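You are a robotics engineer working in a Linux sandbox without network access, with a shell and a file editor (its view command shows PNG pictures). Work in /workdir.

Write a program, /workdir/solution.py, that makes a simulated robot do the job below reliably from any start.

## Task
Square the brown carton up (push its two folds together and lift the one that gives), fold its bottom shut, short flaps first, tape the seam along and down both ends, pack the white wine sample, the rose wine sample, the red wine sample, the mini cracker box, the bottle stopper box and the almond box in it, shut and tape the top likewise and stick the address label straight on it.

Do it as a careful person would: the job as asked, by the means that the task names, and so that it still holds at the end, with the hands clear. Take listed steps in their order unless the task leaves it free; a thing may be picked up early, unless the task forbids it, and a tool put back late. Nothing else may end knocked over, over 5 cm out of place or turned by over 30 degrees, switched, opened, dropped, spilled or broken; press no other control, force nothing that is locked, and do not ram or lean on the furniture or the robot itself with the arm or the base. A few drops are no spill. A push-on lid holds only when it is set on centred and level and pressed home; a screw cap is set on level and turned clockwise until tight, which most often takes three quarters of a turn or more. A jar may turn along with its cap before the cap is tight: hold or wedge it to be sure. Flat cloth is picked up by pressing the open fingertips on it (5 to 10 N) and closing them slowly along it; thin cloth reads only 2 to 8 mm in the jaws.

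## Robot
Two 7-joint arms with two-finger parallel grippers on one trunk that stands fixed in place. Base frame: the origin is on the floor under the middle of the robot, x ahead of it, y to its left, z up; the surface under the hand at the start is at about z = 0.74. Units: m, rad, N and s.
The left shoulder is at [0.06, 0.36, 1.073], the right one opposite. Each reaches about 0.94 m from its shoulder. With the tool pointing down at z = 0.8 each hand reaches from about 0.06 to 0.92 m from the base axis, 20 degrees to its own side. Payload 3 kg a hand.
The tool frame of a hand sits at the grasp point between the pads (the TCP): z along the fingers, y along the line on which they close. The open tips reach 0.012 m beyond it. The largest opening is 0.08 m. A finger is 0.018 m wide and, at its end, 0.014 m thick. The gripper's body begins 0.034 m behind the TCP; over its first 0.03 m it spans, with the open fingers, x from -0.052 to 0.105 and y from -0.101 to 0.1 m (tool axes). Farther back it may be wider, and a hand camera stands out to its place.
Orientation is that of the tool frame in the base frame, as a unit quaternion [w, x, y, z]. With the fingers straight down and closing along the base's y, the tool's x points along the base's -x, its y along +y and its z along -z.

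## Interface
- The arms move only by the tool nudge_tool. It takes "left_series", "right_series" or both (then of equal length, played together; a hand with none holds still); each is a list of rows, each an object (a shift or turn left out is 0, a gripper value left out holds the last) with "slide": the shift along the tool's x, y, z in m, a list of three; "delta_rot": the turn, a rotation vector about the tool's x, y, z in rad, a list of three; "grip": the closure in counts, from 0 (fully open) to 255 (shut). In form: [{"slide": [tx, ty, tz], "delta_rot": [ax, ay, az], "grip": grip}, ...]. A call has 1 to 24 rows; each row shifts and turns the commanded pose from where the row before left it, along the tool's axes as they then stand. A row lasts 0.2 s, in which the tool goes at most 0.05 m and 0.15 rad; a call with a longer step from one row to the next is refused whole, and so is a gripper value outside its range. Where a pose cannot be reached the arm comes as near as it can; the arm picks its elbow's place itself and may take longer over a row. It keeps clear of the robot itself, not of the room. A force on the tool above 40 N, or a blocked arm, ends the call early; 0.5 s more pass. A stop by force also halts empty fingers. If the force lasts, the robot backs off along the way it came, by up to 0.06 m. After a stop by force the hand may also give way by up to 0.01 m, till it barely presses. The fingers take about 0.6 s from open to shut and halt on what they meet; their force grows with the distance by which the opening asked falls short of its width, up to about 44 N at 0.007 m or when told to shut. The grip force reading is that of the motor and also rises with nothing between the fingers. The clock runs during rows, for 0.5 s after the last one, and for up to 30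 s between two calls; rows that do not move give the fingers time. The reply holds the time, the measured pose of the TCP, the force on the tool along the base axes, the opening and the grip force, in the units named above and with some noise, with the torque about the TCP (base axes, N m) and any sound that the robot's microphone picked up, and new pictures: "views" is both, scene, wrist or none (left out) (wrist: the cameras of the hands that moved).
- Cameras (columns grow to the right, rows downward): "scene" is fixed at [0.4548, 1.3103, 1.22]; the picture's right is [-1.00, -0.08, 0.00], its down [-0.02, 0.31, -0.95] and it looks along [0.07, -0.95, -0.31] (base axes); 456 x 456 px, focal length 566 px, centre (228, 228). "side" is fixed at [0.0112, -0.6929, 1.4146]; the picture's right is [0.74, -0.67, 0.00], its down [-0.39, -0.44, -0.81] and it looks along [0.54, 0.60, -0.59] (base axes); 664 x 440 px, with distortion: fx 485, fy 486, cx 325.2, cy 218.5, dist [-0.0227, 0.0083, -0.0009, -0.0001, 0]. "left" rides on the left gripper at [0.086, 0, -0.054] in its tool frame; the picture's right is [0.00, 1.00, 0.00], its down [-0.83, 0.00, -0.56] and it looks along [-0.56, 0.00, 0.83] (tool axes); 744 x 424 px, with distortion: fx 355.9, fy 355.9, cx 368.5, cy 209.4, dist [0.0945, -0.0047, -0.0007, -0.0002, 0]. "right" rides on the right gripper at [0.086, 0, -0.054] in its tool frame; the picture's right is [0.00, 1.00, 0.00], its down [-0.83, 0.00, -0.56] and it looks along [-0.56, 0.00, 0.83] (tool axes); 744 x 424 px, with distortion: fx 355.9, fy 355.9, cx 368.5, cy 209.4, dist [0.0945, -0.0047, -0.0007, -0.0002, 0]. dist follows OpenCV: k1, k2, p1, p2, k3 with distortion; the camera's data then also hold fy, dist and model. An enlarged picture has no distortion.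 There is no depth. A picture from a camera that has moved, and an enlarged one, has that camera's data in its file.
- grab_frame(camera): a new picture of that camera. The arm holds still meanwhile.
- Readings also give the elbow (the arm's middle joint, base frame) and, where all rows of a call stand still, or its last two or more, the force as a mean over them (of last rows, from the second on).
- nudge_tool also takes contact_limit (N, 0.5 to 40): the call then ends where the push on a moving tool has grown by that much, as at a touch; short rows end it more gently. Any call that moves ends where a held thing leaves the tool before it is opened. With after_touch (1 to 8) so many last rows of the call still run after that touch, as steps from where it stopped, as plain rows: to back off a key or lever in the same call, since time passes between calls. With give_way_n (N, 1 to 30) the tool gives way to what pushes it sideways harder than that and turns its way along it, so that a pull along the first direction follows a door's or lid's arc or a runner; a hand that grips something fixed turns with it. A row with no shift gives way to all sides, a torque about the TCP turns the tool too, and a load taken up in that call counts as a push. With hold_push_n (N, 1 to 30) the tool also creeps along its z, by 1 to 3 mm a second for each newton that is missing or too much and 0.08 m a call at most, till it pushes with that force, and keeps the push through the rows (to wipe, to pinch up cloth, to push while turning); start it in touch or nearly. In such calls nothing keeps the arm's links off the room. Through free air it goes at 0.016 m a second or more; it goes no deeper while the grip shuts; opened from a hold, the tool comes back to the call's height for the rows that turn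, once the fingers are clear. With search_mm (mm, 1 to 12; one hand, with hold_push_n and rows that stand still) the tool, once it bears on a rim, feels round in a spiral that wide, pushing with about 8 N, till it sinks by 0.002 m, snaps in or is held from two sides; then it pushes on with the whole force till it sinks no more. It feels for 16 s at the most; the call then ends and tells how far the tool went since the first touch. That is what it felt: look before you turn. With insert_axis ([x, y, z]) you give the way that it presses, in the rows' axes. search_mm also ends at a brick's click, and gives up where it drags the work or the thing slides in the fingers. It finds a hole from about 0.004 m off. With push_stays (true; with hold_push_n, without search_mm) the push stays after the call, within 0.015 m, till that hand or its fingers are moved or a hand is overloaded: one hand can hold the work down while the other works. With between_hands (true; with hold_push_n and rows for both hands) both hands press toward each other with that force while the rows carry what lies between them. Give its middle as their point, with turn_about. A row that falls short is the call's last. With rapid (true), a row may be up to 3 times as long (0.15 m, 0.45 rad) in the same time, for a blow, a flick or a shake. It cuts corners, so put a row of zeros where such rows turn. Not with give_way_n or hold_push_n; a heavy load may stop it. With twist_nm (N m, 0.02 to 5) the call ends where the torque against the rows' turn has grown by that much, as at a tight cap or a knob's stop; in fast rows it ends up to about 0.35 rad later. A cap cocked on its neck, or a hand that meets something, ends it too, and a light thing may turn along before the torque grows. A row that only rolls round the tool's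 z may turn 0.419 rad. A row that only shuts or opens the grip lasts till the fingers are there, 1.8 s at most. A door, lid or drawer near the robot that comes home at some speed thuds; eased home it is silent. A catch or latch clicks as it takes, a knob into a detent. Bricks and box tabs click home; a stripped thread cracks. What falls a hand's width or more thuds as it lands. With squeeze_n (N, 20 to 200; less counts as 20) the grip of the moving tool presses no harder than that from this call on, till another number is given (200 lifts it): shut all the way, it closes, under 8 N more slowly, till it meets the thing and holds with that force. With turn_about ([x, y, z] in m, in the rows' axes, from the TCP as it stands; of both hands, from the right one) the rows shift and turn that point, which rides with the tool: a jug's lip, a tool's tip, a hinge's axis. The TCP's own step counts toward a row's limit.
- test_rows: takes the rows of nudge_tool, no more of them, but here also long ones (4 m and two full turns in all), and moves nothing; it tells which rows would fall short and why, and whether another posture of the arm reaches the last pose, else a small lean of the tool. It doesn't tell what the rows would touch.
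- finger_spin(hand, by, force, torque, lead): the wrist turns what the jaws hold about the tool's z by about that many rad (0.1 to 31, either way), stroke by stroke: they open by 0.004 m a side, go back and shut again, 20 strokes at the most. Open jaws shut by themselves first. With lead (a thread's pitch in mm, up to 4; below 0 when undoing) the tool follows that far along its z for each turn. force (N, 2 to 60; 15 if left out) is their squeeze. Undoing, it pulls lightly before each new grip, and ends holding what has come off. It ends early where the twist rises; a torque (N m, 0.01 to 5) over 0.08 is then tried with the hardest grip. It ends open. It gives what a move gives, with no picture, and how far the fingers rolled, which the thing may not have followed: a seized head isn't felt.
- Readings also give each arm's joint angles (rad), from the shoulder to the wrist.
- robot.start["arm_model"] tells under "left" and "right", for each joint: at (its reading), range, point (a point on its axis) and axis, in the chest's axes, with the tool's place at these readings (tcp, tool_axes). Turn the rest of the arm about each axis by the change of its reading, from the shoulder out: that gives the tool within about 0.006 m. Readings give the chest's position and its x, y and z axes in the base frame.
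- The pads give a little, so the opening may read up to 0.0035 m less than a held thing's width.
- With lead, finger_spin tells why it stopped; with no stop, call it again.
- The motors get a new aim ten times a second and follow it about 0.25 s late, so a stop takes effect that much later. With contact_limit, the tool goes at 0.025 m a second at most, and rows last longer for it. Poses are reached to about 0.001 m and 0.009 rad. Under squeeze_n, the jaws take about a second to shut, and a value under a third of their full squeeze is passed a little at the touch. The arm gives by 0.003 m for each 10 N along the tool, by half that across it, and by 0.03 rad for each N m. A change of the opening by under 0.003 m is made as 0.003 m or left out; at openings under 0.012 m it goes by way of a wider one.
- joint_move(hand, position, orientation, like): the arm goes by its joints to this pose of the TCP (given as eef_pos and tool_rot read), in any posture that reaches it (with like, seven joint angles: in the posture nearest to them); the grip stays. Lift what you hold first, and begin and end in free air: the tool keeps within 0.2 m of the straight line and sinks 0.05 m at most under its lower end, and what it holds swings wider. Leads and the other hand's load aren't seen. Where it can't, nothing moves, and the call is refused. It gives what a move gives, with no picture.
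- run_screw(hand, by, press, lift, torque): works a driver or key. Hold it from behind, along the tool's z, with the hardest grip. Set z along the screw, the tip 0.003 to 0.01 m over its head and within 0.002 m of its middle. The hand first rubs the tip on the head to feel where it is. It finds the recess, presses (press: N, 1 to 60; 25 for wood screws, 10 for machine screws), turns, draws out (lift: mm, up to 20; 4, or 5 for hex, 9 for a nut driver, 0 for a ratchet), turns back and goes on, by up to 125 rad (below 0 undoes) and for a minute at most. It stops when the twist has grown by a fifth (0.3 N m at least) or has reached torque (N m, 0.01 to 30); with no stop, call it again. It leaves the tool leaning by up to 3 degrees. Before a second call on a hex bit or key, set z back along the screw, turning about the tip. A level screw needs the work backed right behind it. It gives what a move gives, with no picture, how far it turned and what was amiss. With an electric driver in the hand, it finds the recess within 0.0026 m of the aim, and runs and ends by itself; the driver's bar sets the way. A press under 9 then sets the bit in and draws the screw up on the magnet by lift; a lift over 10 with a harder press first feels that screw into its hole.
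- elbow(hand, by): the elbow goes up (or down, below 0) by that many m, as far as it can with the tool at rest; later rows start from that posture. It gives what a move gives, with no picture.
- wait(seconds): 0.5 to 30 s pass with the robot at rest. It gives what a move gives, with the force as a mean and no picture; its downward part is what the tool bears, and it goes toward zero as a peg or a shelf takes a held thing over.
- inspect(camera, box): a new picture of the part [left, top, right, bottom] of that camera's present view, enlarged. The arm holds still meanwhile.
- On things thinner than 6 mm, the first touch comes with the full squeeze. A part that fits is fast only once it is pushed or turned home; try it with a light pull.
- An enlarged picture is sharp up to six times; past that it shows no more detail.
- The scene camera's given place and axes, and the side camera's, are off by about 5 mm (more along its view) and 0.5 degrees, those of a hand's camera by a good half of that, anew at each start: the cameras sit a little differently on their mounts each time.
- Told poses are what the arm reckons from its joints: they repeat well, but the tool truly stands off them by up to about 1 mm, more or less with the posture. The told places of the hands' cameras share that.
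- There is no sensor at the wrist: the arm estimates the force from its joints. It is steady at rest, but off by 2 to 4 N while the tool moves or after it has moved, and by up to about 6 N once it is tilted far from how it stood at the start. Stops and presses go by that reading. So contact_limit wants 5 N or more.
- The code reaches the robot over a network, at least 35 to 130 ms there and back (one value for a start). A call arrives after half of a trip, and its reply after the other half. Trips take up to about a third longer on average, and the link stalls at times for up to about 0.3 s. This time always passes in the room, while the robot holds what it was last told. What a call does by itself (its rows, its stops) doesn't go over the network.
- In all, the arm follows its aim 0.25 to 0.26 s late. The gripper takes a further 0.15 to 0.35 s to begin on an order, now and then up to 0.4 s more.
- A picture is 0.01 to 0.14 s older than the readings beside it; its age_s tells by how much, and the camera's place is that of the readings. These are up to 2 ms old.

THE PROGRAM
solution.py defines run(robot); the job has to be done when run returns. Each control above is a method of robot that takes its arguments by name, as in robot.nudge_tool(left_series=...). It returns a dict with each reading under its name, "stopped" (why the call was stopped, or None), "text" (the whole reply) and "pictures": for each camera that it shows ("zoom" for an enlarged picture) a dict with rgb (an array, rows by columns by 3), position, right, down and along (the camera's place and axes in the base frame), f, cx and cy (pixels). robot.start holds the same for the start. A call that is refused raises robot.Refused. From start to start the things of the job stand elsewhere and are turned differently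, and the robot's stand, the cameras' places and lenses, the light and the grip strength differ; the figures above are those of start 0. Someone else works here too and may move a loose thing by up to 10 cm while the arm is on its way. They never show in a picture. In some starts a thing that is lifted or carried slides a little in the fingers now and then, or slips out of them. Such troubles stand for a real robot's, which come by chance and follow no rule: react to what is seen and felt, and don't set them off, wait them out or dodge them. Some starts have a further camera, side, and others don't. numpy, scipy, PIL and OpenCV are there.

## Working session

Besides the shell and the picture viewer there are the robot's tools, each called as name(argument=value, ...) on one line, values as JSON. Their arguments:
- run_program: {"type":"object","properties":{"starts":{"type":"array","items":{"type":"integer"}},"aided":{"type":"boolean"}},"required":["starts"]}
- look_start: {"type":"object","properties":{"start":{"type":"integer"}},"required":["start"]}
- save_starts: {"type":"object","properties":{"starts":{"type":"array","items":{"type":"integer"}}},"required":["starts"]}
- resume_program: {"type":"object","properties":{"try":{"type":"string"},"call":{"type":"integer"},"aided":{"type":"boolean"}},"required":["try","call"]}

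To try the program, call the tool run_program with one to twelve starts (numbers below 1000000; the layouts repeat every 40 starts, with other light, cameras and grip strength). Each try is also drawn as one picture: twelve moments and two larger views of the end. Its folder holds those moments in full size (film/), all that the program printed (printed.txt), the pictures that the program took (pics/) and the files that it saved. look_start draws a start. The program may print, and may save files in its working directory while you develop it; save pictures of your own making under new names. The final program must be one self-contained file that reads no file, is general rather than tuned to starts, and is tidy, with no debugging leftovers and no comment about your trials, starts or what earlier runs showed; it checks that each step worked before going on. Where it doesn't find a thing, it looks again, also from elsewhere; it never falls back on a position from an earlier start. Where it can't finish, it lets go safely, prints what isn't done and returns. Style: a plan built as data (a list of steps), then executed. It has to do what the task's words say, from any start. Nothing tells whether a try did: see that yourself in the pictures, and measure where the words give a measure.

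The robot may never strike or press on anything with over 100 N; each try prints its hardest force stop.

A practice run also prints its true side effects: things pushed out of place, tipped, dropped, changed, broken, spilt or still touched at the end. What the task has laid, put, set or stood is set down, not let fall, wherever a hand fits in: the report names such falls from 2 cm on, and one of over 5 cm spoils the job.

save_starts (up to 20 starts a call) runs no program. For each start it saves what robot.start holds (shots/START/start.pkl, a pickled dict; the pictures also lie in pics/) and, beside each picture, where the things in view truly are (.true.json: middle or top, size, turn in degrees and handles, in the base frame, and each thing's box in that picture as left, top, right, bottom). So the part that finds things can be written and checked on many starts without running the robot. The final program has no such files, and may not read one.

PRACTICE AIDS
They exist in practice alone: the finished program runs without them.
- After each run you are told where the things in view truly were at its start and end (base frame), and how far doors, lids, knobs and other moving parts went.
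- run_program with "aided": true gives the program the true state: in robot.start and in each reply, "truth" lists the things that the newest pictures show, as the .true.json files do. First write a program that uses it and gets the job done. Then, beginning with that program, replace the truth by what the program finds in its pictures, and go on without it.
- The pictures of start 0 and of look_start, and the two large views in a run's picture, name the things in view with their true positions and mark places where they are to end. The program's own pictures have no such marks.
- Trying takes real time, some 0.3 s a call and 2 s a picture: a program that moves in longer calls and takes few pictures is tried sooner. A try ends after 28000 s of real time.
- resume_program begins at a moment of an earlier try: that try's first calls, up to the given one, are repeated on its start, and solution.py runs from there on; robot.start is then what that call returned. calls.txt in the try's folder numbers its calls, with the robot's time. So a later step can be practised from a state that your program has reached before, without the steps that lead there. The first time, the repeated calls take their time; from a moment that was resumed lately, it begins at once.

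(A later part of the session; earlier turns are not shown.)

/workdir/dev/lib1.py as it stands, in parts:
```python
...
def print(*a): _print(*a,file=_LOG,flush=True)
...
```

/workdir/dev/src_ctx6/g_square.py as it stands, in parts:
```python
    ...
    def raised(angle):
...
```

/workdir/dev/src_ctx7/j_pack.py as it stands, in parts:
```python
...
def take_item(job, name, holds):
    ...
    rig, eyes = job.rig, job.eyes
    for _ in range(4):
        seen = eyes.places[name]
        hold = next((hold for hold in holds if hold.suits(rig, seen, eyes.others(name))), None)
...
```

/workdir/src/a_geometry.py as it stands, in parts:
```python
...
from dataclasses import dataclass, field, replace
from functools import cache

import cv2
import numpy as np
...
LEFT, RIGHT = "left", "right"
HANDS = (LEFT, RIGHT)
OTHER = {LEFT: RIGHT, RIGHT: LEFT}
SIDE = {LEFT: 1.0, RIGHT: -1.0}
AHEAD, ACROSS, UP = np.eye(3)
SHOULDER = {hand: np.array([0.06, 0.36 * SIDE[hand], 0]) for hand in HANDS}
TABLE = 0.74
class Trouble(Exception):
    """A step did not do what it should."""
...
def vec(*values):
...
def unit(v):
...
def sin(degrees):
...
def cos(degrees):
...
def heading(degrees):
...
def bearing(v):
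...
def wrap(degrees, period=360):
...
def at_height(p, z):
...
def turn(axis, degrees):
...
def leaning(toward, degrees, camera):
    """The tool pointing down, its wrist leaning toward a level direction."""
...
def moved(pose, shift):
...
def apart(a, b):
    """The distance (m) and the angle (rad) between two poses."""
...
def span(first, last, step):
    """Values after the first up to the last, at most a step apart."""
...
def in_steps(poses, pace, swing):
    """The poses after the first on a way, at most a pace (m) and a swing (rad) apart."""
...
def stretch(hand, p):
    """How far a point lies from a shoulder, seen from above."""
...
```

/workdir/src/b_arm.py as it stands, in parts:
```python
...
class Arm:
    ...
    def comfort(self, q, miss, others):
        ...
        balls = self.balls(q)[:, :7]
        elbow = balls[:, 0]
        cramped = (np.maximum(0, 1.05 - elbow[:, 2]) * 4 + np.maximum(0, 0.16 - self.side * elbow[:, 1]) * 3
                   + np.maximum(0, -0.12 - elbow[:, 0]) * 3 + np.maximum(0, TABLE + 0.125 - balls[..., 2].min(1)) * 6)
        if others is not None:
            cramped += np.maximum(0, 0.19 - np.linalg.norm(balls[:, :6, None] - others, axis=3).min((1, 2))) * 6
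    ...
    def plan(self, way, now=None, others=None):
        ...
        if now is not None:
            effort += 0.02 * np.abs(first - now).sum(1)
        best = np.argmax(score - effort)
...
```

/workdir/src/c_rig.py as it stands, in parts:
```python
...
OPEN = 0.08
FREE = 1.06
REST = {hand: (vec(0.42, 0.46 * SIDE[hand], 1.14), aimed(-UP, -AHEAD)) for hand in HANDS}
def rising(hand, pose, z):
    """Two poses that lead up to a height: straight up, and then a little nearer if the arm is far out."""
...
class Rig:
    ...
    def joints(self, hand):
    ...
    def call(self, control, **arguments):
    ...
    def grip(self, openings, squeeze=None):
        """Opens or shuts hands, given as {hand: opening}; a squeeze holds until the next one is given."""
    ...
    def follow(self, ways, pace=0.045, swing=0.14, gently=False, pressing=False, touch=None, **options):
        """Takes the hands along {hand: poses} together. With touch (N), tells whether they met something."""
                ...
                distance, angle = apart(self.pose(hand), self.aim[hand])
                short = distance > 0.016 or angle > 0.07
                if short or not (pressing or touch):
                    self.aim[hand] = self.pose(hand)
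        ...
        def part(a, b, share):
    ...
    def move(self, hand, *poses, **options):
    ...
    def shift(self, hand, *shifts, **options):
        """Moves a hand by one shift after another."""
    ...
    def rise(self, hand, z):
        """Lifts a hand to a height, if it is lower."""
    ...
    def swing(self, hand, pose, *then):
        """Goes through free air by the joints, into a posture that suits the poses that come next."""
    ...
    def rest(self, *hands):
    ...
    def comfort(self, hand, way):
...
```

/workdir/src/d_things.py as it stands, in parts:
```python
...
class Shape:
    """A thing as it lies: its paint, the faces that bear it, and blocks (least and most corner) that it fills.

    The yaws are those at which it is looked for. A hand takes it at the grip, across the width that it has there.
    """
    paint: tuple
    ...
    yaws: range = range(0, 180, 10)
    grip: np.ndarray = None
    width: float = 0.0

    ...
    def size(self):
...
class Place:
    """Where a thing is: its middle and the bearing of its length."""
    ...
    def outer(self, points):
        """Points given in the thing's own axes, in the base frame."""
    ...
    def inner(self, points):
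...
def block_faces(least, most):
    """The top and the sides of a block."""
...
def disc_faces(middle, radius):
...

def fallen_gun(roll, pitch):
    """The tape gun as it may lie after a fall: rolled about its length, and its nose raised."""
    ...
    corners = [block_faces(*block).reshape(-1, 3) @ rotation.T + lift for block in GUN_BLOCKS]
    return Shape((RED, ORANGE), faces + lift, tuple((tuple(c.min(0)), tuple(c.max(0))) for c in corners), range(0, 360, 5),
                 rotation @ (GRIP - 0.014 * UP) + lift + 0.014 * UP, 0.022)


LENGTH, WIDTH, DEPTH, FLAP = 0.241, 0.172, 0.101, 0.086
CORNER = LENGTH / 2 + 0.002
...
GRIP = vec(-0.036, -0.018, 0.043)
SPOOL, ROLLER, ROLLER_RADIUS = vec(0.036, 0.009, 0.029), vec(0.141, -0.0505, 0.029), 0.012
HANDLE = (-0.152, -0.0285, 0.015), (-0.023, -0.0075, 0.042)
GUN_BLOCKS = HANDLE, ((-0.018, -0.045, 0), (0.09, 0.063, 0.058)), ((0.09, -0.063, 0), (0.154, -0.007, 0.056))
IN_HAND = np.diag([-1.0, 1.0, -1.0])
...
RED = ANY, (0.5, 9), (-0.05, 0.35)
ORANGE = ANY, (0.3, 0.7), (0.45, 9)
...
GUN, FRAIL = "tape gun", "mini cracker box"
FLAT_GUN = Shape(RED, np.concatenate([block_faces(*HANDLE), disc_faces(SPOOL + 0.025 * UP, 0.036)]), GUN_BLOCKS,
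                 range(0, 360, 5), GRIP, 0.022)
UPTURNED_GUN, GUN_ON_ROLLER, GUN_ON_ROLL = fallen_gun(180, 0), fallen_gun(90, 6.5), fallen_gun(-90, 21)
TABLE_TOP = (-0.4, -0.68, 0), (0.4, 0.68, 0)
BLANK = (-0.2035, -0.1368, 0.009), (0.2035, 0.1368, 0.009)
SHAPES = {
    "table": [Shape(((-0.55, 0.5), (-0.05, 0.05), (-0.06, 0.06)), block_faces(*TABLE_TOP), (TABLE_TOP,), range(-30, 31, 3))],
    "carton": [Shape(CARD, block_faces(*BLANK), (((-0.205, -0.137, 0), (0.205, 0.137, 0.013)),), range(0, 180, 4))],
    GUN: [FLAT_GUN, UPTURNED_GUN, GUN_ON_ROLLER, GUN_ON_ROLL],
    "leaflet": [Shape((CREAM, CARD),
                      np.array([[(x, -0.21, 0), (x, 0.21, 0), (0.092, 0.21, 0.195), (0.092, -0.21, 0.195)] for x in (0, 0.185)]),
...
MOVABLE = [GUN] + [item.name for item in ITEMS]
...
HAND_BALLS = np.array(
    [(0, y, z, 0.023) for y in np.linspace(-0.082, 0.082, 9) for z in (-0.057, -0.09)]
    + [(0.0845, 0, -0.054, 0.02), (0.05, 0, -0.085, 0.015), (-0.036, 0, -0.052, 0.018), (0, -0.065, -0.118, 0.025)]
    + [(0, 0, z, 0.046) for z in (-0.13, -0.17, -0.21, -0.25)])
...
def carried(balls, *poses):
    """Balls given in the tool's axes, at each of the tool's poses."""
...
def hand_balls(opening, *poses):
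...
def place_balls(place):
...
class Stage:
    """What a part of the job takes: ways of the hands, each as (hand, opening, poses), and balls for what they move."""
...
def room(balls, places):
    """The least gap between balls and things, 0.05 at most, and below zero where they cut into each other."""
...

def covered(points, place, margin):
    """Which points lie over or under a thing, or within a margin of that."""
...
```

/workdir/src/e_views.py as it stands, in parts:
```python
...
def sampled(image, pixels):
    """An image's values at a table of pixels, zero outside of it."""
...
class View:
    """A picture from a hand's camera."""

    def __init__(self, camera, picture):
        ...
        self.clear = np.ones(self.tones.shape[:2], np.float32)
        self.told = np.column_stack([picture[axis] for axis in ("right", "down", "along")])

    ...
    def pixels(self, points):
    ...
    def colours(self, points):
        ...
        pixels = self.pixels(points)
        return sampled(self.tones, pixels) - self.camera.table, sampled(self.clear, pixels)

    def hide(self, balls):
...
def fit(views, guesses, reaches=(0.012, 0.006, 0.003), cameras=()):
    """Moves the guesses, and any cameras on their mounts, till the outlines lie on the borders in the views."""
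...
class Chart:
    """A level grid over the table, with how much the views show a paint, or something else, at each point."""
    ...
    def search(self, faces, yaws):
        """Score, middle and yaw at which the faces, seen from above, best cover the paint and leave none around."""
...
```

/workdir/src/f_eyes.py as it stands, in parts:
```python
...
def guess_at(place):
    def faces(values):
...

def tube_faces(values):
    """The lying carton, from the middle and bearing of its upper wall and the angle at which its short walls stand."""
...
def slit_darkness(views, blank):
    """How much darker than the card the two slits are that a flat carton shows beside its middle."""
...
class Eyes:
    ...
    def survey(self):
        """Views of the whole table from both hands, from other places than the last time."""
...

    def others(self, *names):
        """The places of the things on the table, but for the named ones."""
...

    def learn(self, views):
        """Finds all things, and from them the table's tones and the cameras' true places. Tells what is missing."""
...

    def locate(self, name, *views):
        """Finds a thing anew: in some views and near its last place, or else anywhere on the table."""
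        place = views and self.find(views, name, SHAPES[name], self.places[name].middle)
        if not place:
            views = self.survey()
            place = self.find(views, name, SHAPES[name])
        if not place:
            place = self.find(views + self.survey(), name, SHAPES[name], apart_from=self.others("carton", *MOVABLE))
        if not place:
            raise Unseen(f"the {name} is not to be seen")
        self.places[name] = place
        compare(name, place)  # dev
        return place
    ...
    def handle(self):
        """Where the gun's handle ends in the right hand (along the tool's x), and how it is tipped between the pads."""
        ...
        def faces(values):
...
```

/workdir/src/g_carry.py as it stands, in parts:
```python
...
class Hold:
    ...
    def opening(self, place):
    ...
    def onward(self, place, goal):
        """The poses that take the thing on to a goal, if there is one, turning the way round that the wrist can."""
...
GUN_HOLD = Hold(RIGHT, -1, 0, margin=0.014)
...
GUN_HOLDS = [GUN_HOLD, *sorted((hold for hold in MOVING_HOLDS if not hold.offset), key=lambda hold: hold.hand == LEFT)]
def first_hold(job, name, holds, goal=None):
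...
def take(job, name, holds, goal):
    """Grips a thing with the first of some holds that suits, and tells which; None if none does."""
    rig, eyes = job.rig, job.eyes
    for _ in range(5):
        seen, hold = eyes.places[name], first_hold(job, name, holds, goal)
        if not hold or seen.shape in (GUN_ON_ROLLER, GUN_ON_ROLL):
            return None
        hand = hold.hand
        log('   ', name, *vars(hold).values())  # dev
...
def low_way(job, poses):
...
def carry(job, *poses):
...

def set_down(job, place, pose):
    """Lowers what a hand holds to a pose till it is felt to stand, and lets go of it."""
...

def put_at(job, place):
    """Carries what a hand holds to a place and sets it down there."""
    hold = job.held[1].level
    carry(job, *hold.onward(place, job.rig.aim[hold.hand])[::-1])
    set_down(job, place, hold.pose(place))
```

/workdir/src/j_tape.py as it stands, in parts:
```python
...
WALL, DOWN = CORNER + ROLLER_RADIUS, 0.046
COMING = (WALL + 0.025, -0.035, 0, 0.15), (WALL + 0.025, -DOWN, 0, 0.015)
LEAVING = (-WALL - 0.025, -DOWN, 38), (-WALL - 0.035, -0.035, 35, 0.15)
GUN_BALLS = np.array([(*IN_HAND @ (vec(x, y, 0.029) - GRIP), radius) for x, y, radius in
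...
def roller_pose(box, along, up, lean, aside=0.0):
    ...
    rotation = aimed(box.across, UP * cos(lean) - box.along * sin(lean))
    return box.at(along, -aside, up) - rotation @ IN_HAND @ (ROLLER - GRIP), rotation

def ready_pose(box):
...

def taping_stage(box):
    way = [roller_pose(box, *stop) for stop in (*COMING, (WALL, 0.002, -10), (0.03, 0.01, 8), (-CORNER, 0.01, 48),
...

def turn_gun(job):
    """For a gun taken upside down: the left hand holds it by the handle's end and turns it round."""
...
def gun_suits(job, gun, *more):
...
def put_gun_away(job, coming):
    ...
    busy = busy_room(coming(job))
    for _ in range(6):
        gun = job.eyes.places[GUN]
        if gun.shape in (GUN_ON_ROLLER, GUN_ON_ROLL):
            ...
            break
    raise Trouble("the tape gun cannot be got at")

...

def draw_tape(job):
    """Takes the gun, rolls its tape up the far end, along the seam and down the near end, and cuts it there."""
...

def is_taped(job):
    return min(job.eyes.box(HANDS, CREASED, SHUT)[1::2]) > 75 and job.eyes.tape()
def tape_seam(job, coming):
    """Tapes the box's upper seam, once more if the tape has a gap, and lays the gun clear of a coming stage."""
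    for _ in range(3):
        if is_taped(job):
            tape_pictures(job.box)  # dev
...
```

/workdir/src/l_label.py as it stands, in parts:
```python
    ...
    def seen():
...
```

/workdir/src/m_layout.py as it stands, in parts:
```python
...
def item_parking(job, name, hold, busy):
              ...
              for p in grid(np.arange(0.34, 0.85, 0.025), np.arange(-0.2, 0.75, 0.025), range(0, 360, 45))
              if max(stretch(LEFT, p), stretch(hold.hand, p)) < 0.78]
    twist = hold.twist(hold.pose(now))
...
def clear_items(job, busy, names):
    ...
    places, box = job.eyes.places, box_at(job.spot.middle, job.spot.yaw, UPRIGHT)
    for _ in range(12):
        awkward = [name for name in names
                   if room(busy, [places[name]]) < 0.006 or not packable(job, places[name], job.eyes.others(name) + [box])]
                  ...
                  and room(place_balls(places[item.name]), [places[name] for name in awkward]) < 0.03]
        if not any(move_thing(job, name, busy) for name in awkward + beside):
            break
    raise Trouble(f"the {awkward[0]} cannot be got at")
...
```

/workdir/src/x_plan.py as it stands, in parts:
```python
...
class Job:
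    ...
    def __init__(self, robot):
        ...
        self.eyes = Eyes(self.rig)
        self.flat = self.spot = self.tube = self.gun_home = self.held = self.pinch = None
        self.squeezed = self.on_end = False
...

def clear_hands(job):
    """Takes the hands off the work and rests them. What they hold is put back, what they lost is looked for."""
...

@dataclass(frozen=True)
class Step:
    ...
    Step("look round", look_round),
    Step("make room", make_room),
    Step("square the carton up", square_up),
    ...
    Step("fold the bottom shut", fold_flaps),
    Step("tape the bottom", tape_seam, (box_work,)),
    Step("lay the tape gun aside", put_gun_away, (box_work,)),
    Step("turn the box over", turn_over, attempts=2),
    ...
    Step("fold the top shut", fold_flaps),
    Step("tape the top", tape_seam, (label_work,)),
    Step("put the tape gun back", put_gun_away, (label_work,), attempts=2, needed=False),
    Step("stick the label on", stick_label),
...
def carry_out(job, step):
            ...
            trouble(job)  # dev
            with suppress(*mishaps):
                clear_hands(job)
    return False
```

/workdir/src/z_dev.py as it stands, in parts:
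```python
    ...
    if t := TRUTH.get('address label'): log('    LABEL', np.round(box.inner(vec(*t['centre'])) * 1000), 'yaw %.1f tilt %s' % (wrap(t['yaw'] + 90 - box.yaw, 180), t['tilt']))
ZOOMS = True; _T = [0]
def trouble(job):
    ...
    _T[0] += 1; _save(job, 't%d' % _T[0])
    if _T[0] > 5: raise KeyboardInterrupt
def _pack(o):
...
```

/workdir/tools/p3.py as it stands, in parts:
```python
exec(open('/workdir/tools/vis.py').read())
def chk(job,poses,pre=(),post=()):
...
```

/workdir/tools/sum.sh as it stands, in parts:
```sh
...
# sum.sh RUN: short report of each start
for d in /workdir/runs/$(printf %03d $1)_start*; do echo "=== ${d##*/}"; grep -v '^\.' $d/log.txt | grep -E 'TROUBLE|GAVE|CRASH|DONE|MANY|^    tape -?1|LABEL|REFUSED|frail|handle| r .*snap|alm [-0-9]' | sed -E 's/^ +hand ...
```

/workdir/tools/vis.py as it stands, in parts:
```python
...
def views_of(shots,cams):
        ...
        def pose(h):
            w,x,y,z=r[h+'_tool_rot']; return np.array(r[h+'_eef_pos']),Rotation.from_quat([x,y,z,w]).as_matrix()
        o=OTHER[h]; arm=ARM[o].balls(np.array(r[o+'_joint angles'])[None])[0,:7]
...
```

View /workdir/view/a.png

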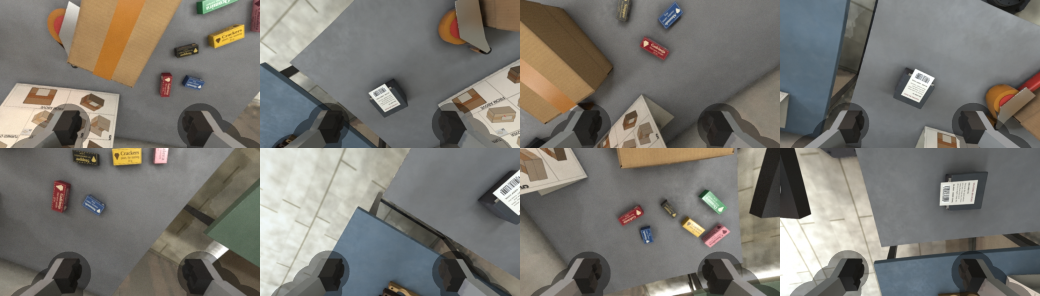

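```bash
cd /workdir && cp -r src dev/src_ctx10
cat > /tmp/e.py <<'E'
exec(open('/workdir/tools/sub.py').read())
sub('e_views.py','''        self.told = np''','''        self.screens = []
        self.told = np''')
sub('e_views.py','''        return sampled(self.tones, pixels) - self.camera.table, sampled(self.clear, pixels)
''','''        clear = sampled(self.clear, pixels)
        for place in self.screens:
            clear *= ~behind(points, place, self.position)
        return sampled(self.tones, pixels) - self.camera.table, clear
''')
sub('e_views.py','''"""A picture from a hand's camera."""''','''"""A picture from a hand's camera. Its screens are the places of things that hide what lies behind them."""''')
sub('d_things.py','''def covered(''','''def behind(points, place, eye):
    """Which points a thing of one block hides from an eye."""
    ends = [(corner - place.inner(eye)) / ((points - eye) @ place.axes + 1e-12) for corner in place.shape.blocks[0]]
    return np.minimum(*ends).max(-1) < np.maximum(*ends).min(-1, initial=1)


def covered(''')
sub('d_things.py','''    The yaws are those at which it is looked for. A hand takes it at the grip, across the width that it has there.
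''','''    It is looked for at the yaws, and taken as found if its outline matches so well.
    A hand takes it at the grip, if it has one, across the width that it has there.
''')
sub('d_things.py','''    grip: np.ndarray = None
''','''    match: float = 0.4
    grip: np.ndarray = None
''')
sub('d_things.py','''    return Shape((RED, ORANGE), faces + lift, tuple((tuple(c.min(0)), tuple(c.max(0))) for c in corners), range(0, 360, 5),
                 rotation @ (GRIP - 0.014 * UP) + lift + 0.014 * UP, 0.022)
''','''    blocks = tuple((tuple(points.min(0)), tuple(points.max(0))) for points in corners)
    return Shape((RED, ORANGE), faces + lift, blocks, range(0, 360, 5), 0.55, None if pitch else GRIP * (1, -1, 1), 0.022)
''')
sub('d_things.py','range(0, 360, 5), GRIP, 0.022)','range(0, 360, 5), 0.7, GRIP, 0.022)')
sub('d_things.py','''TABLE_TOP = ''','''TUMBLED_GUN = Shape((RED, ORANGE), disc_faces(0.05 * UP, 0.04), (((-0.06, -0.06, 0), (0.06, 0.06, 0.11)),), range(1), 0)
TABLE_TOP = ''')
sub('d_things.py','GUN_ON_ROLLER, GUN_ON_ROLL],','GUN_ON_ROLLER, GUN_ON_ROLL, TUMBLED_GUN],')
cut('f_eyes.py','    def others(','    def learn(','''    def views_round(self, point):
        """Views of a point of the table from four sides."""
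        rig, hand, views = self.rig, min(HANDS, key=lambda hand: stretch(hand, point)), []

        def pose(side):
            way = heading(bearing(point - SHOULDER[hand]) - side * SIDE[hand])
            out = at_height(point - 0.1 * way - SHOULDER[hand], 0)
            p = SHOULDER[hand] + unit(out) * np.clip(np.linalg.norm(out), 0.38, 0.66)
            return at_height(p, 1.13), leaning(way, 12, -way)

        poses = list(map(pose, (-85, 0, 90, 175)))
        rig.rest(OTHER[hand])
        rig.rise(hand, FREE)
        rig.grip({hand: OPEN})
        rig.swing(hand, *poses)
        for stop in poses:
            rig.move(hand, stop)
            views.append(self.view(hand))
        return views

    def others(self, *names):
        """The places of the things on the table, but for the named ones."""
        return [place for name, place in self.places.items() if name not in ("table", *names)]

    def find(self, views, name, shapes, near=None, apart_from=None):
        """The place of a thing that has one of the shapes, or None; near is a point within 0.15 m of it."""
        others, place, best = apart_from or self.others(name), None, 0.0
        for view in views:
            view.screens = [other for other in others if other.middle[2] > TABLE]
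        for shape in shapes:
            if place and shape is TUMBLED_GUN:
                break
            cell = max(0.004, shape.size.max() / 80)
            chart = Chart(views, shape.paint, TABLE + shape.faces[..., 2].mean() * (name != "leaflet"), cell)
            if "table" in self.places:
                chart.painted *= covered(chart.points, self.places["table"], 0.005)
            if near is not None:
                chart.painted *= np.linalg.norm((chart.points - near)[..., :2], axis=2) < 0.15 + shape.size.max() / 2
            for other in others:
                if other.middle[2] == TABLE:
                    chart.painted *= ~covered(chart.points, other, 0.015 if other.shape.size[2] > 0.05 else 0.004)
            score, middle, yaw = chart.search(shape.faces, shape.yaws)
            guess = guess_at(Place(middle, yaw, shape))
            fit(views, [guess], (3 * cell, 1.5 * cell, cell))
            log('.   find', name, '%.2f %.2f' % (score, guess.match), guess.seen, guess.values)  # dev
            if score > 0.15 and guess.match > shape.match and score + guess.match > max(best, 0.5):
                best, place = score + guess.match + 0.03, Place(vec(*guess.values[:2], TABLE), guess.values[2], shape)
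        if name == "carton" and place:
            return max(place, Place(place.middle, place.yaw - 180, place.shape), key=lambda p: slit_darkness(views, p))
        return place

''')
cut('f_eyes.py','    def locate(','        if not place:\n            raise Unseen','''    def locate(self, name, *views):
        """Finds a thing anew: in some views, or else from all round its last place, or else anywhere on the table."""
        shapes, last = SHAPES[name], self.places.get(name)
        place = views and self.find(views, name, shapes, last.middle)
        if last and not (place and (name not in MOVABLE or unmoved(views[-1], last, place))):
            views = self.views_round(last.middle)
            place = self.find(views, name, shapes)
        for apart_from in (None, self.others("carton", *MOVABLE)):
            if not place:
                views = [*views, *self.survey()]
                place = self.find(views, name, shapes, apart_from=apart_from)
''')
sub('f_eyes.py','''def tube_faces(''','''def unmoved(view, last, place):
    """Whether a thing was found about where and as it last lay, and the newest view alone bears that out."""
    guess = guess_at(place)
    fit([view], [guess], (0.004,))
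    log('.   unmoved %.2f' % guess.match, guess.seen, '%.3f' % math.dist(last.middle, place.middle))  # dev
    return place.shape is last.shape and math.dist(last.middle, place.middle) < 0.015 and guess.match > 0.4


def tube_faces(''')
E
python3 /tmp/e.py; cat > /tmp/a.py <<'E'
exec(open('/workdir/tools/vis.py').read())
import glob,collections
D=collections.defaultdict(list)
for d in sorted(glob.glob('/workdir/runs/07[12]_*'))[int(sys.argv[1])::2]:
    run=d.split('/')[-1]
    for f in sorted(glob.glob(d+'/view*')):
        n=int(f.split('view')[-1][:3]); s=pickle.load(open(f,'rb')); p=np.array(s['reading'][s['hand']+'_eef_pos'])
        if not .81<p[2]<.83: continue
        v,s,e=dump(run,n); v0=dump(run,n-1)[0]
        name=min((k for k in MOVABLE if k in e.places),key=lambda k:math.dist(e.places[k].middle,p))
        pl=e.find([v0,v],name,SHAPES[name],e.places[name].middle)
        if not pl: D[name].append((-1,'none')); continue
        ok=unmoved(v,e.places[name],pl); err=1000*math.dist(pl.middle[:2],s['truth'][name]['centre'][:2])
        D[name].append((float(LOG[-1][0].split()[-1]),'%s%d'%('' if ok else 'X',err)))
for k,v in D.items(): print(k[:6],len(v),*('%.2f:%s'%x for i,x in enumerate(sorted(v)) if i<7 or 'X' in x[1] or int(x[1])>6))
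E
export OMP_NUM_THREADS=1; time (python3 /tmp/a.py 0 & python3 /tmp/a.py 1; wait)
```

```text
red wi 5 0.96:0 1.00:0 1.00:0 1.00:1 1.00:1
bottle 6 0.50:2 0.55:6 0.63:1 0.72:0 0.73:0 0.73:0
white  5 1.00:0 1.00:0 1.00:1 1.00:1 1.00:1
rose w 5 0.00:X55 0.43:X32 0.90:0 0.92:1 0.97:1
mini c 5 1.00:0 1.00:0 1.00:1 1.00:1 1.00:2
almond 2 0.99:1 1.00:0
white  9 1.00:0 1.00:0 1.00:0 1.00:0 1.00:1 1.00:1 1.00:1
mini c 11 0.22:X61 0.31:X5 0.43:X17 0.94:1 1.00:0 1.00:0 1.00:1
rose w 8 0.74:1 0.79:1 0.88:1 1.00:0 1.00:0 1.00:1 1.00:1
bottle 6 0.15:X1 0.57:1 0.64:0 0.65:4 0.67:0 0.95:0
red wi 8 0.96:1 0.98:1 0.99:0 0.99:2 1.00:0 1.00:0 1.00:0
almond 6 0.32:X50 0.94:0 0.94:X1 0.97:0 0.97:2 1.00:0
real	0m53.746s
user	1m21.654s
sys	0m2.514s
```

```bash
cd /workdir && cat > /tmp/e.py <<'E'
exec(open('/workdir/tools/sub.py').read())
cut('d_things.py','def fallen_gun(','LENGTH, WIDTH, DEPTH','''def fallen_gun(roll, pitch, grip):
    """The tape gun as it may lie after a fall: rolled about its length, and its nose raised."""
    rotation = turn(ACROSS, -pitch) @ turn(AHEAD, roll)
    rim = [[SPOOL + 0.0535 * heading(a + b) + 0.024 * z * UP for b, z in ((0, -1), (20, -1), (20, 1), (0, 1))]
           for a in range(0, 360, 20)]
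    spool = np.concatenate([rim, *(disc_faces(SPOOL + z * UP, 0.0535) for z in (-0.024, 0.024))])
    roller = block_faces(ROLLER - (0.012, 0.012, 0.024), ROLLER + (0.012, 0.012, 0.024))
    lift = -min((spool @ rotation[2]).min(), 0.058 * cos(roll)) * UP
    parts = [part @ rotation.T + lift for part in (roller, block_faces(*HANDLE), spool, block_faces(*GUN_BLOCKS[2]))]
    blocks = tuple((tuple(part.min((0, 1))), tuple(part.max((0, 1)))) for part in parts[1:])
    return Shape((RED, ORANGE), np.concatenate(parts[:3]), blocks, range(0, 360, 5), 0.55, rotation @ grip + lift, 0.024)


''')
sub('d_things.py','UPTURNED_GUN, GUN_ON_ROLLER, GUN_ON_ROLL = fallen_gun(180, 0), fallen_gun(90, 6.5), fallen_gun(-90, 21)',
'''UPTURNED_GUN = fallen_gun(180, 0, GRIP - 0.028 * UP)
GUN_ON_ROLLER, GUN_ON_ROLL = fallen_gun(90, 6.5, (-0.078, -0.008, 0.029)), fallen_gun(-90, 21, (-0.075, -0.024, 0.029))''')
sub('b_arm.py','''        cramped = (np.maximum(0, 1.05 - elbow[:, 2]) * 4 + np.maximum(0, 0.16 - self.side * elbow[:, 1]) * 3
                   + np.maximum(0, -0.12 - elbow[:, 0]) * 3 + np.maximum(0, TABLE + 0.125 - balls[..., 2].min(1)) * 6)
''','''        lacking = [1.05 - z, 0.16 - self.side * y, -0.12 - x, 0.27 - np.hypot(x, y), TABLE + 0.125 - balls[..., 2].min(1)]
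        cramped = (4, 3, 3, 3, 6) @ np.maximum(lacking, 0)
''')
sub('b_arm.py','elbow = balls[:, 0]\n','x, y, z = balls[:, 0].T\n')
sub('b_arm.py','effort += 0.02 *','effort += 0.01 *')
# carrying
sub('g_carry.py','''        if not hold or seen.shape in (GUN_ON_ROLLER, GUN_ON_ROLL):
            return None
''','''        if not hold or (name == GUN and seen.shape is not shape):
            return None
''')
sub('g_carry.py','''and tells which; None if none does."""
    rig, eyes = job.rig, job.eyes
''','''and tells which; None if it turns out that none does."""
    rig, eyes, shape = job.rig, job.eyes, job.eyes.places[name].shape
''')
cut('g_carry.py','def set_down(',None,'''def put_at(job, place):
    """Carries what a hand holds to a place, lowers it till it is felt to stand, and looks how it has come to lie."""
    rig, name, hold = job.rig, job.held[0], job.held[1].level
    *above, _, pose = hold.way(place)
    carry(job, *hold.onward(place, rig.aim[hold.hand])[::-1])
    rig.move(hold.hand, moved(pose, 0.02 * UP), gently=True)
    rig.move(hold.hand, moved(pose, -0.003 * UP * (name != FRAIL)), pace=0.002, touch=6)
    rig.grip({hold.hand: hold.opening(place)})
    job.eyes.places[name], job.held = place, None
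    rig.move(hold.hand, *above[::-1])
    job.eyes.locate(name, job.eyes.view(hold.hand))


def dragging_ways(job, name):
    """Ways for a hand's fingertips down onto a thing and on toward free room, the freest first, each with its hand."""
    place, others = job.eyes.places[name], job.eyes.others(name)
    top, haven = place.outer(place.shape.grip + 0.018 * UP), vec(0.56, -0.36 if name == GUN else 0.45, TABLE)
    directions = [heading(place.yaw + angle) for angle in range(0, 360, 45)]

    def shifted(shift):
        return replace(place, middle=place.middle + shift)

    def freedom(way):
        gaps = [room(place_balls(shifted(reach * way)), others) for reach in (0.02, 0.05, 0.1)]
        return sum(gaps) - 0.2 * math.dist(top + 0.1 * way, haven)

    for way in sorted(directions, key=freedom, reverse=True)[:3]:
        for lean, toward, end, hand in product((0, 20, 35), directions, (1, -1), HANDS):
            first = top, leaning(toward, lean, end * toward)
            poses = [*rising(hand, first, FREE)[::-1], moved(first, 0.03 * UP), first, moved(first, 0.1 * way)]
            balls = hand_balls(0, *in_steps(poses, 0.04, 1))
            if (covered(poses[-1][0], job.eyes.places["table"], -0.05) and room(balls, others) > -0.008
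                    and room(carried(HAND_BALLS, first), [place]) > 0 and job.rig.comfort(hand, poses) > 0.1):
                yield hand, poses


def drag_thing(job, name):
    """Draws a thing that no hand can take toward free room. Tells whether there was a way to try that."""
    rig = job.rig
    for hand, poses in dragging_ways(job, name):
        _, over, near, first, last = poses
        log('    drag', name, hand, first[0], last[0], first[1][:, 2])  # dev
        rig.rest(OTHER[hand])
        rig.rise(hand, FREE)
        rig.grip({hand: 0})
        rig.swing(hand, *poses)
        rig.move(hand, over, near, pace=0.02)
        if rig.move(hand, (at_height(first[0], TABLE + 0.03), first[1]), pace=0.002, touch=6):
            rig.shift(hand, last[0] - first[0], pace=0.005, hold_push_n=7)
        rig.shift(hand, -0.03 * first[1][:, 2])
        job.eyes.locate(name)
        return True
    return False
''')
sub('a_geometry.py','from functools import cache\n','from functools import cache\nfrom itertools import product\n')
sub('d_things.py','range(1), 0)','range(1), 0, 0.11 * UP)')
sub('c_rig.py','''                short = distance > 0.016 or angle > 0.07
''','''                short = (distance > 0.016 or angle > 0.07 + 0.04 * pressing) and "hold_push_n" not in options
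''')
sub('m_layout.py','''        if not any(move_thing(job, name, busy) for name in awkward + beside):
''','''        if not (any(move_thing(job, name, busy) for name in awkward + beside)
                or any(drag_thing(job, name) for name in sorted(awkward + beside, key=FRAIL.__eq__))):
''')
sub('m_layout.py','''              if max(stretch(LEFT, p), stretch(hold.hand, p)) < 0.78]''','''              if all(0.36 < stretch(hand, p) < 0.78 for hand in (LEFT, hold.hand))]''')
sub('m_layout.py','for _ in range(12):\n        awkward','for _ in range(16):\n        awkward')
# taping
sub('j_tape.py','''COMING = (WALL + 0.025, -0.035, 0, 0.15), (WALL + 0.025, -DOWN, 0, 0.015)
''','''NOSE = IN_HAND @ (ROLLER - GRIP)
''')
sub('j_tape.py','rotation @ IN_HAND @ (ROLLER - GRIP), rotation','rotation @ NOSE, rotation')
cut('j_tape.py','def taping_stage(','def turn_gun(','''def coming_way(box):
    """The gun's way, low over the table, from beside the box to behind its far end."""
    low = min(-0.035, TABLE + 0.1 - box.middle[2])
    return [ready_pose(box), *(roller_pose(box, WALL + 0.025, low, 0, aside) for aside in (0.15, 0.015))]


def taping_stage(box):
    stops = (WALL, -DOWN, -5), (WALL, 0.002, -5), (0.03, 0.01, 8), (-CORNER, 0.01, 48), (-WALL, -DOWN, 55), *LEAVING
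    way = coming_way(box) + [roller_pose(box, *stop) for stop in stops]
    return Stage([(RIGHT, 0.022, way + way[:1])], [carried(GUN_BALLS, *way[1:])])


def topple_gun(job):
    """Takes a gun that stands on its edge by the handle, and tips it onto its underside. Tells whether there was room."""
    rig, gun, others = job.rig, job.eyes.places[GUN], job.eyes.others(GUN)
    side = 1 if gun.shape is GUN_ON_ROLLER else -1
    flat = Place(gun.at(0, 0.06 * side), gun.yaw, FLAT_GUN)

    def tipping(pose):
        turns = [turn(gun.along, -side * angle) for angle in range(0, 46, 9)]
        return [(gun.middle + 0.004 * UP + rotation @ (pose[0] - gun.middle), rotation @ pose[1]) for rotation in turns]

    holds = (hold for hold in GUN_HOLDS if not hold.roll for way in [tipping(hold.pose(gun))]
             for balls in [hand_balls(OPEN, *way)] if (balls[:, 2] - balls[:, 3]).min() > TABLE
             and room(balls, others) > 0.005 and rig.comfort(hold.hand, way) > 0.1)
    hold = on_table(job, flat, -0.05) and room(place_balls(flat), others) > 0.005 and first_hold(job, GUN, holds)
    if hold and take(job, GUN, [hold], tipping(hold.pose(gun))[-1]):
        rig.move(hold.hand, *tipping(rig.aim[hold.hand]), swing=0.05, pressing=True)
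        job.held = None
        rig.grip({hold.hand: OPEN})
        rig.shift(hold.hand, -0.06 * rig.aim[hold.hand][1][:, 2], pace=0.005)
        job.eyes.locate(GUN)
    return bool(hold)


''')
cut('j_tape.py','''    for _ in range(6):
        gun = job.eyes''','''    raise Trouble("the tape gun cannot be got at")''','''    for _ in range(9):
        gun = job.eyes.places[GUN]
        if gun.shape is FLAT_GUN and room(busy, [gun]) > 0.002 and gun_suits(job, gun, job.spot):
            return
        if not ((gun.shape in (FLAT_GUN, UPTURNED_GUN) and move_thing(job, GUN, busy))
                or (gun.shape in (GUN_ON_ROLLER, GUN_ON_ROLL) and topple_gun(job)) or drag_thing(job, GUN)):
            break
''')
cut('j_tape.py','def draw_tape(','def is_taped(','''def gun_shift(job):
    """How far the gun has slid and tipped in the hand, beyond what may be an error of the picture."""
    change = job.eyes.handle() - job.gripped
    slid, tipped = change - np.clip(change, (-0.002, -1.5), (0.002, 1.5))
    job.held = GUN, replace(GUN_HOLD, offset=-0.045 * (slid < -0.009))  # farther than this the camera cannot follow it
    return slid, tipped


def roller_lag(rig, width):
    """How far the roller is held off from its aim: the arm gives, and the handle prises the fingers wider apart."""
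    now, sent = (p + rotation @ NOSE for p, rotation in (rig.pose(RIGHT), rig.aim[RIGHT]))
    return math.dist(now, sent) + 8 * max(0, rig.width(RIGHT) - width - 0.0003)


def roll_tape(job, slid, tipped):
    """Rolls the tape up the far end, along the seam and down the near end, and cuts it there."""
    rig, box, width = job.rig, replace(job.box), job.rig.width(RIGHT)

    def at(along, up, lean):
        p, rotation = roller_pose(box, along, up, lean)
        return p - slid * rotation[:, 0], rotation @ turn(ACROSS, -tipped)

    def round_corner(stops, outward):
        """Eases off while the roller is caught, and takes the box to reach that much farther."""
        rig.move(RIGHT, *(at(*stop) for stop in stops), pace=0.004, pressing=True)
        for _ in range(5):
            log('    lag %.1f' % (1000 * roller_lag(rig, width)))  # dev
            if roller_lag(rig, width) < 0.009:
                return
            box.middle = box.middle + outward
            rig.move(RIGHT, at(*stops[-1]), pressing=True)

    rig.move(RIGHT, *(at(WALL + gap, -DOWN, -5) for gap in (0.018, 0.01, 0.004, 0, -0.004, -0.007)), pace=0.028, pressing=True)
    round_corner([(WALL - 0.0045, -0.04, -5), (WALL - 0.0045, -0.01, -5),
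                  *((CORNER + 0.008 * cos(a), 0.002 + 0.01 * sin(a), min(7, a / 5)) for a in range(0, 91, 15)),
                  (0.108, 0.011, 4)], 0.0015 * UP)
    rig.move(RIGHT, at(0.095, 0.0105, 0), pace=0.004, pressing=True)
    steady_box(rig, job.box)
    slid, _ = gun_shift(job)
    rig.move(RIGHT, *(at(s, 0.01, np.interp(s, [-CORNER, 0.03, 0.095], [48, 8, 0])) for s in span(0.095, -CORNER, 0.01)),
             pace=0.02, pressing=True)
    slid, _ = gun_shift(job)
    round_corner([*((-CORNER - 0.013 * sin(a), 0.002 + 0.009 * cos(a), 48 + a / 13) for a in span(0, 90, 15)),
                  (-WALL + 0.003, -0.014, 55)], -0.003 * box.along)
    rig.move(RIGHT, at(-WALL + 0.004, -DOWN, 55), pace=0.004, pressing=True)
    for first, last in ((55, 37), (37, 31)):
        rig.move(RIGHT, *(at(-WALL + 0.002, -DOWN, lean) for lean in span(first, last, 2)), pace=0.008, pressing=True)
        if "snap" in rig.reading["text"]:
            break
    rig.move(RIGHT, at(-WALL - 0.008, -DOWN, 37), *(roller_pose(box, *stop) for stop in LEAVING),
             *low_way(job, [roller_pose(box, *LEAVING[1]), ready_pose(job.box)])[::2], pace=0.028)


def draw_tape(job):
    """Takes the gun to the box and uses it, unless it has slid in the hand. It ends upright beside the box."""
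    rig, eyes, box = job.rig, job.eyes, job.box
    if not take(job, GUN, [GUN_HOLD], ready_pose(box)):
        raise Trouble("the tape gun does not lie ready")
    end, tipped = eyes.handle()
    job.gripped = end if abs(end + 0.016) < 0.005 else -0.016, np.clip(tipped, -3, 3)
    press_flaps_shut(rig, box)
    carry(job, *GUN_HOLD.onward(eyes.places[GUN], ready_pose(box)))
    way = [rig.aim[RIGHT], *coming_way(box)[1:]]
    rig.call("elbow", hand=RIGHT, by=1.29 - rig.reading["right_elbow"][2])  # under a lower elbow the wrist flips
    rig.move(RIGHT, *way, pace=0.028)
    slid, tipped = gun_shift(job)
    if abs(slid) < 0.004 and abs(tipped) < 6:
        roll_tape(job, slid, tipped)
    else:
        print("The tape gun has slid in the hand, and is taken anew.")
        log('    SLID')  # dev
        rig.move(RIGHT, *(moved(pose, 0.02 * UP) for pose in way[::-1]), pace=0.028)
    gun_shift(job)


''')
sub('j_tape.py','''    for _ in range(3):
        if is_taped''','''    for _ in range(4):
        if is_taped''')
sub('x_plan.py','self.held = self.pinch = None','self.held = self.gripped = self.pinch = None')
cut('x_plan.py','def clear_hands(','@dataclass','''def put_back(job):
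    """Sets down what a hand holds where it was taken; if the arm sticks on the way, it goes round by its joints."""
    rig, (name, hold) = job.rig, job.held
    try:
        if rig.aim[hold.hand][1][2, 0] > 0.5:
            carry(job, ready_pose(job.spot))
        put_at(job, job.eyes.places[name])
    except Trouble:
        if rig.holds(hold.hand):
            rig.rise(hold.hand, FREE)
            rig.swing(hold.hand, *hold.way(job.eyes.places[name]))
        raise


def clear_hands(job):
    """Takes the hands off the work and rests them. What they hold is put back, what they lost is looked for."""
    rig, (name, hold) = job.rig, job.held or (None, None)
    empty = [hand for hand in HANDS if not (hold and hand == hold.hand and rig.holds(hand))]
    lost = hold and hold.hand in empty
    if lost:
        job.eyes.places[name] = replace(job.eyes.places[name], middle=at_height(rig.pose(hold.hand)[0], TABLE))
    with suppress(Trouble):
        rig.follow({hand: [moved(rig.pose(hand), -0.03 * rig.pose(hand)[1][:, 2])] for hand in empty}, pace=0.01)
    for hand in sorted(empty, key=lambda hand: -rig.pose(hand)[0][2]):
        with suppress(Trouble):
            rig.rise(hand, FREE)
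        rig.swing(hand, REST[hand])
    if lost:
        with suppress(Unseen):
            job.eyes.locate(name)
        job.held = None
    elif hold:
        put_back(job)
        rig.rest(*HANDS)


''')
sub('x_plan.py','Step("make room", make_room)','Step("make room", make_room, attempts=7)')
sub('x_plan.py','tape_seam, (box_work,))','tape_seam, (box_work,), attempts=9)')
sub('x_plan.py','tape_seam, (label_work,))','tape_seam, (label_work,), attempts=9)')
sub('x_plan.py','put_gun_away, (box_work,))','put_gun_away, (box_work,), attempts=6)')
sub('x_plan.py','(label_work,), attempts=2, needed=False','(label_work,), needed=False')
sub('x_plan.py','''            with suppress(*mishaps):
                clear_hands(job)
''','''            with suppress(*mishaps):
                clear_hands(job)
''')
sub('z_dev.py','_T[0] > 5','_T[0] > 11')
sub('z_dev.py','ZOOMS = True;','''_suppress = suppress
class suppress(_suppress):
    def __exit__(self, t, e, tb):
        if e: log('SUPPRESSED', str(e)[:90], ' '.join(f.name for f in traceback.extract_tb(tb)))
        return super().__exit__(t, e, tb)
ZOOMS = True;''')
sub('/workdir/tools/sum.sh','TROUBLE|GAVE','TROUBLE|SUPPR|SLID|lag |drag |GAVE')
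sub('/workdir/tools/sum.sh','s/ +frail/fr/;','s/ +frail/fr/; s/^ +lag (.*)/L\\1~/;')
E
python3 /tmp/e.py; sed -i 's/\.81<p\[2\]<\.83/.83<p[2]<.84/; s/s\[.truth.\]\[name\]/s["truth"]["red tape gun"]/' /tmp/a.py; export OMP_NUM_THREADS=1; (python3 /tmp/a.py 0 | tail -3 & python3 /tmp/a.py 1 | tail -3; wait)
cat > /tmp/b.py <<'E'
exec(open('/workdir/tools/vis.py').read())
V=[dump('072_start9',n) for n in range(79,95)]; e=V[0][2]
pl=e.find([v[0] for v in V],GUN,SHAPES[GUN]); print(*LOG,sep='\n')
j=job_of(9); j.eyes.places=e.places; e.places[GUN]=pl; j.spot=j.box
t=time.time(); h,p=next(dragging_ways(j,GUN)); print(time.time()-t,h,p[3],p[4][0])
sheet([draw(V[i][0],[guess_at(pl)]) for i in (1,7)],2,420)
E
python3 /tmp/b.py
```

```text
tape g 21 -1.00:none -1.00:none -1.00:none -1.00:none 1.00:0 1.00:0 1.00:0
tape g 30 -1.00:none -1.00:none -1.00:none -1.00:none 1.00:0 1.00:0 1.00:1 1.00:X1
('.   find', 'tape gun', '0.31 0.17', 263, array([  0.55 ,   0.011, 160.884]))
('.   find', 'tape gun', '0.42 0.30', 568, array([  0.659,   0.029, 219.347]))
('.   find', 'tape gun', '0.39 0.22', 532, array([  0.595,   0.035, 329.316]))
('.   find', 'tape gun', '0.35 0.23', 586, array([  0.568,  -0.021, 336.624]))
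('.   find', 'tape gun', '0.52 0.53', 89, array([ 0.614, -0.016, -8.802]))
0.0999913215637207 right (array([ 0.614, -0.016,  0.868]), array([[-0.153, -0.988, -0.   ],
       [-0.988,  0.153, -0.   ],
       [ 0.   ,  0.   , -1.   ]])) [ 0.598 -0.114  0.868]
```

View /workdir/view/a.png

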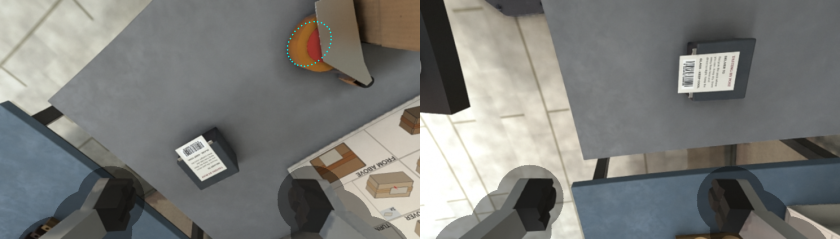

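```bash
cd /workdir && cat > /tmp/b.py <<'E'
exec(open('/workdir/tools/vis.py').read())
ims=[]
for n in range(79,112):
    v,s,e=dump('072_start9',n); c=v.pixels(vec(.59,.02,.79)); 
    if s['hand']==RIGHT and 40<c[0]<700 and 30<c[1]<400:
        print(n,end=' '); ims.append(cv2.getRectSubPix(v.picture['rgb'],(300,260),(float(c[0]),float(c[1]))))
sheet(ims[:6],3)
E
python3 /tmp/b.py
```

```text
80 82 88 90 96 98 100 105 109 
```

View /workdir/view/a.png

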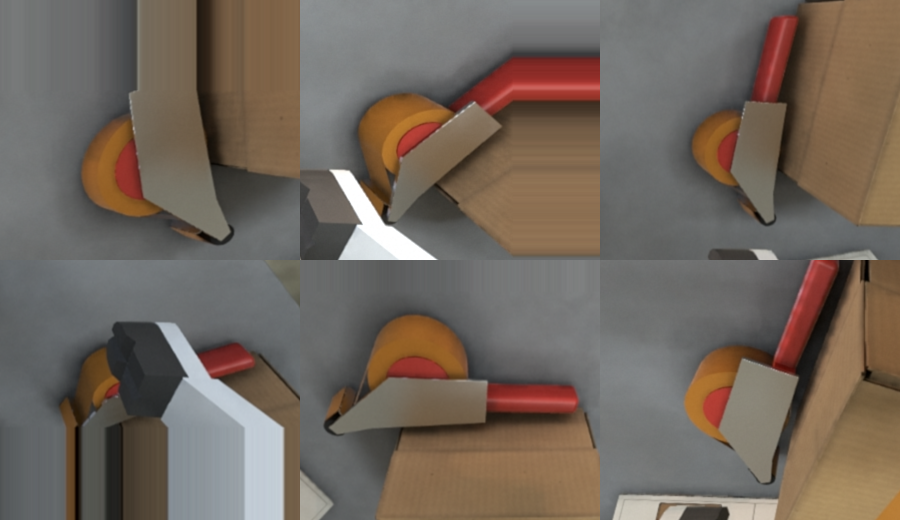

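```bash
cd /workdir && cat > /tmp/b.py <<'E'
exec(open('/workdir/tools/vis.py').read())
ims=[]; g=Place(vec(.580,.003,TABLE),0)
V=[dump('072_start9',n)[0] for n in (80,82,88,96,98,100)]
rim=[[vec(.036,-.009,.024)+0.0535*heading(a+b)+0.024*z*UP for b,z in ((0,-1),(20,-1),(20,1),(0,1))] for a in range(180,360,20)]
sh=Shape((RED,ORANGE),np.concatenate([block_faces((-.152,.0075,.016),(-.05,.0285,.043)),rim]),None)
gs=guess_at(Place(vec(.58,.0,TABLE),0,sh)); fit(V,[gs],(.03,.02,.01,.005,.003)); print(gs.values,gs.match); g=Place(vec(*gs.values[:2],TABLE),gs.values[2])
for v in (V[2],V[4]):
    x,y=np.meshgrid(np.arange(-.17,.17,.0007),np.arange(-.08,.08,.0007)); P=g.outer(np.stack([x,-y,0*x+.057],-1))
    im=sampled(v.picture['rgb'],v.pixels(P)); im[(np.abs(wrap(x,.02))<.00035)|(np.abs(wrap(y,.02))<.00035)]//=2; im[(np.abs(x)<.0004)|(np.abs(y)<.0004)]=255; ims.append(im)
sheet(ims,2)
E
python3 /tmp/b.py
```

```text
[ 0.591  0.025 -1.426] 0.43901858338872896
```

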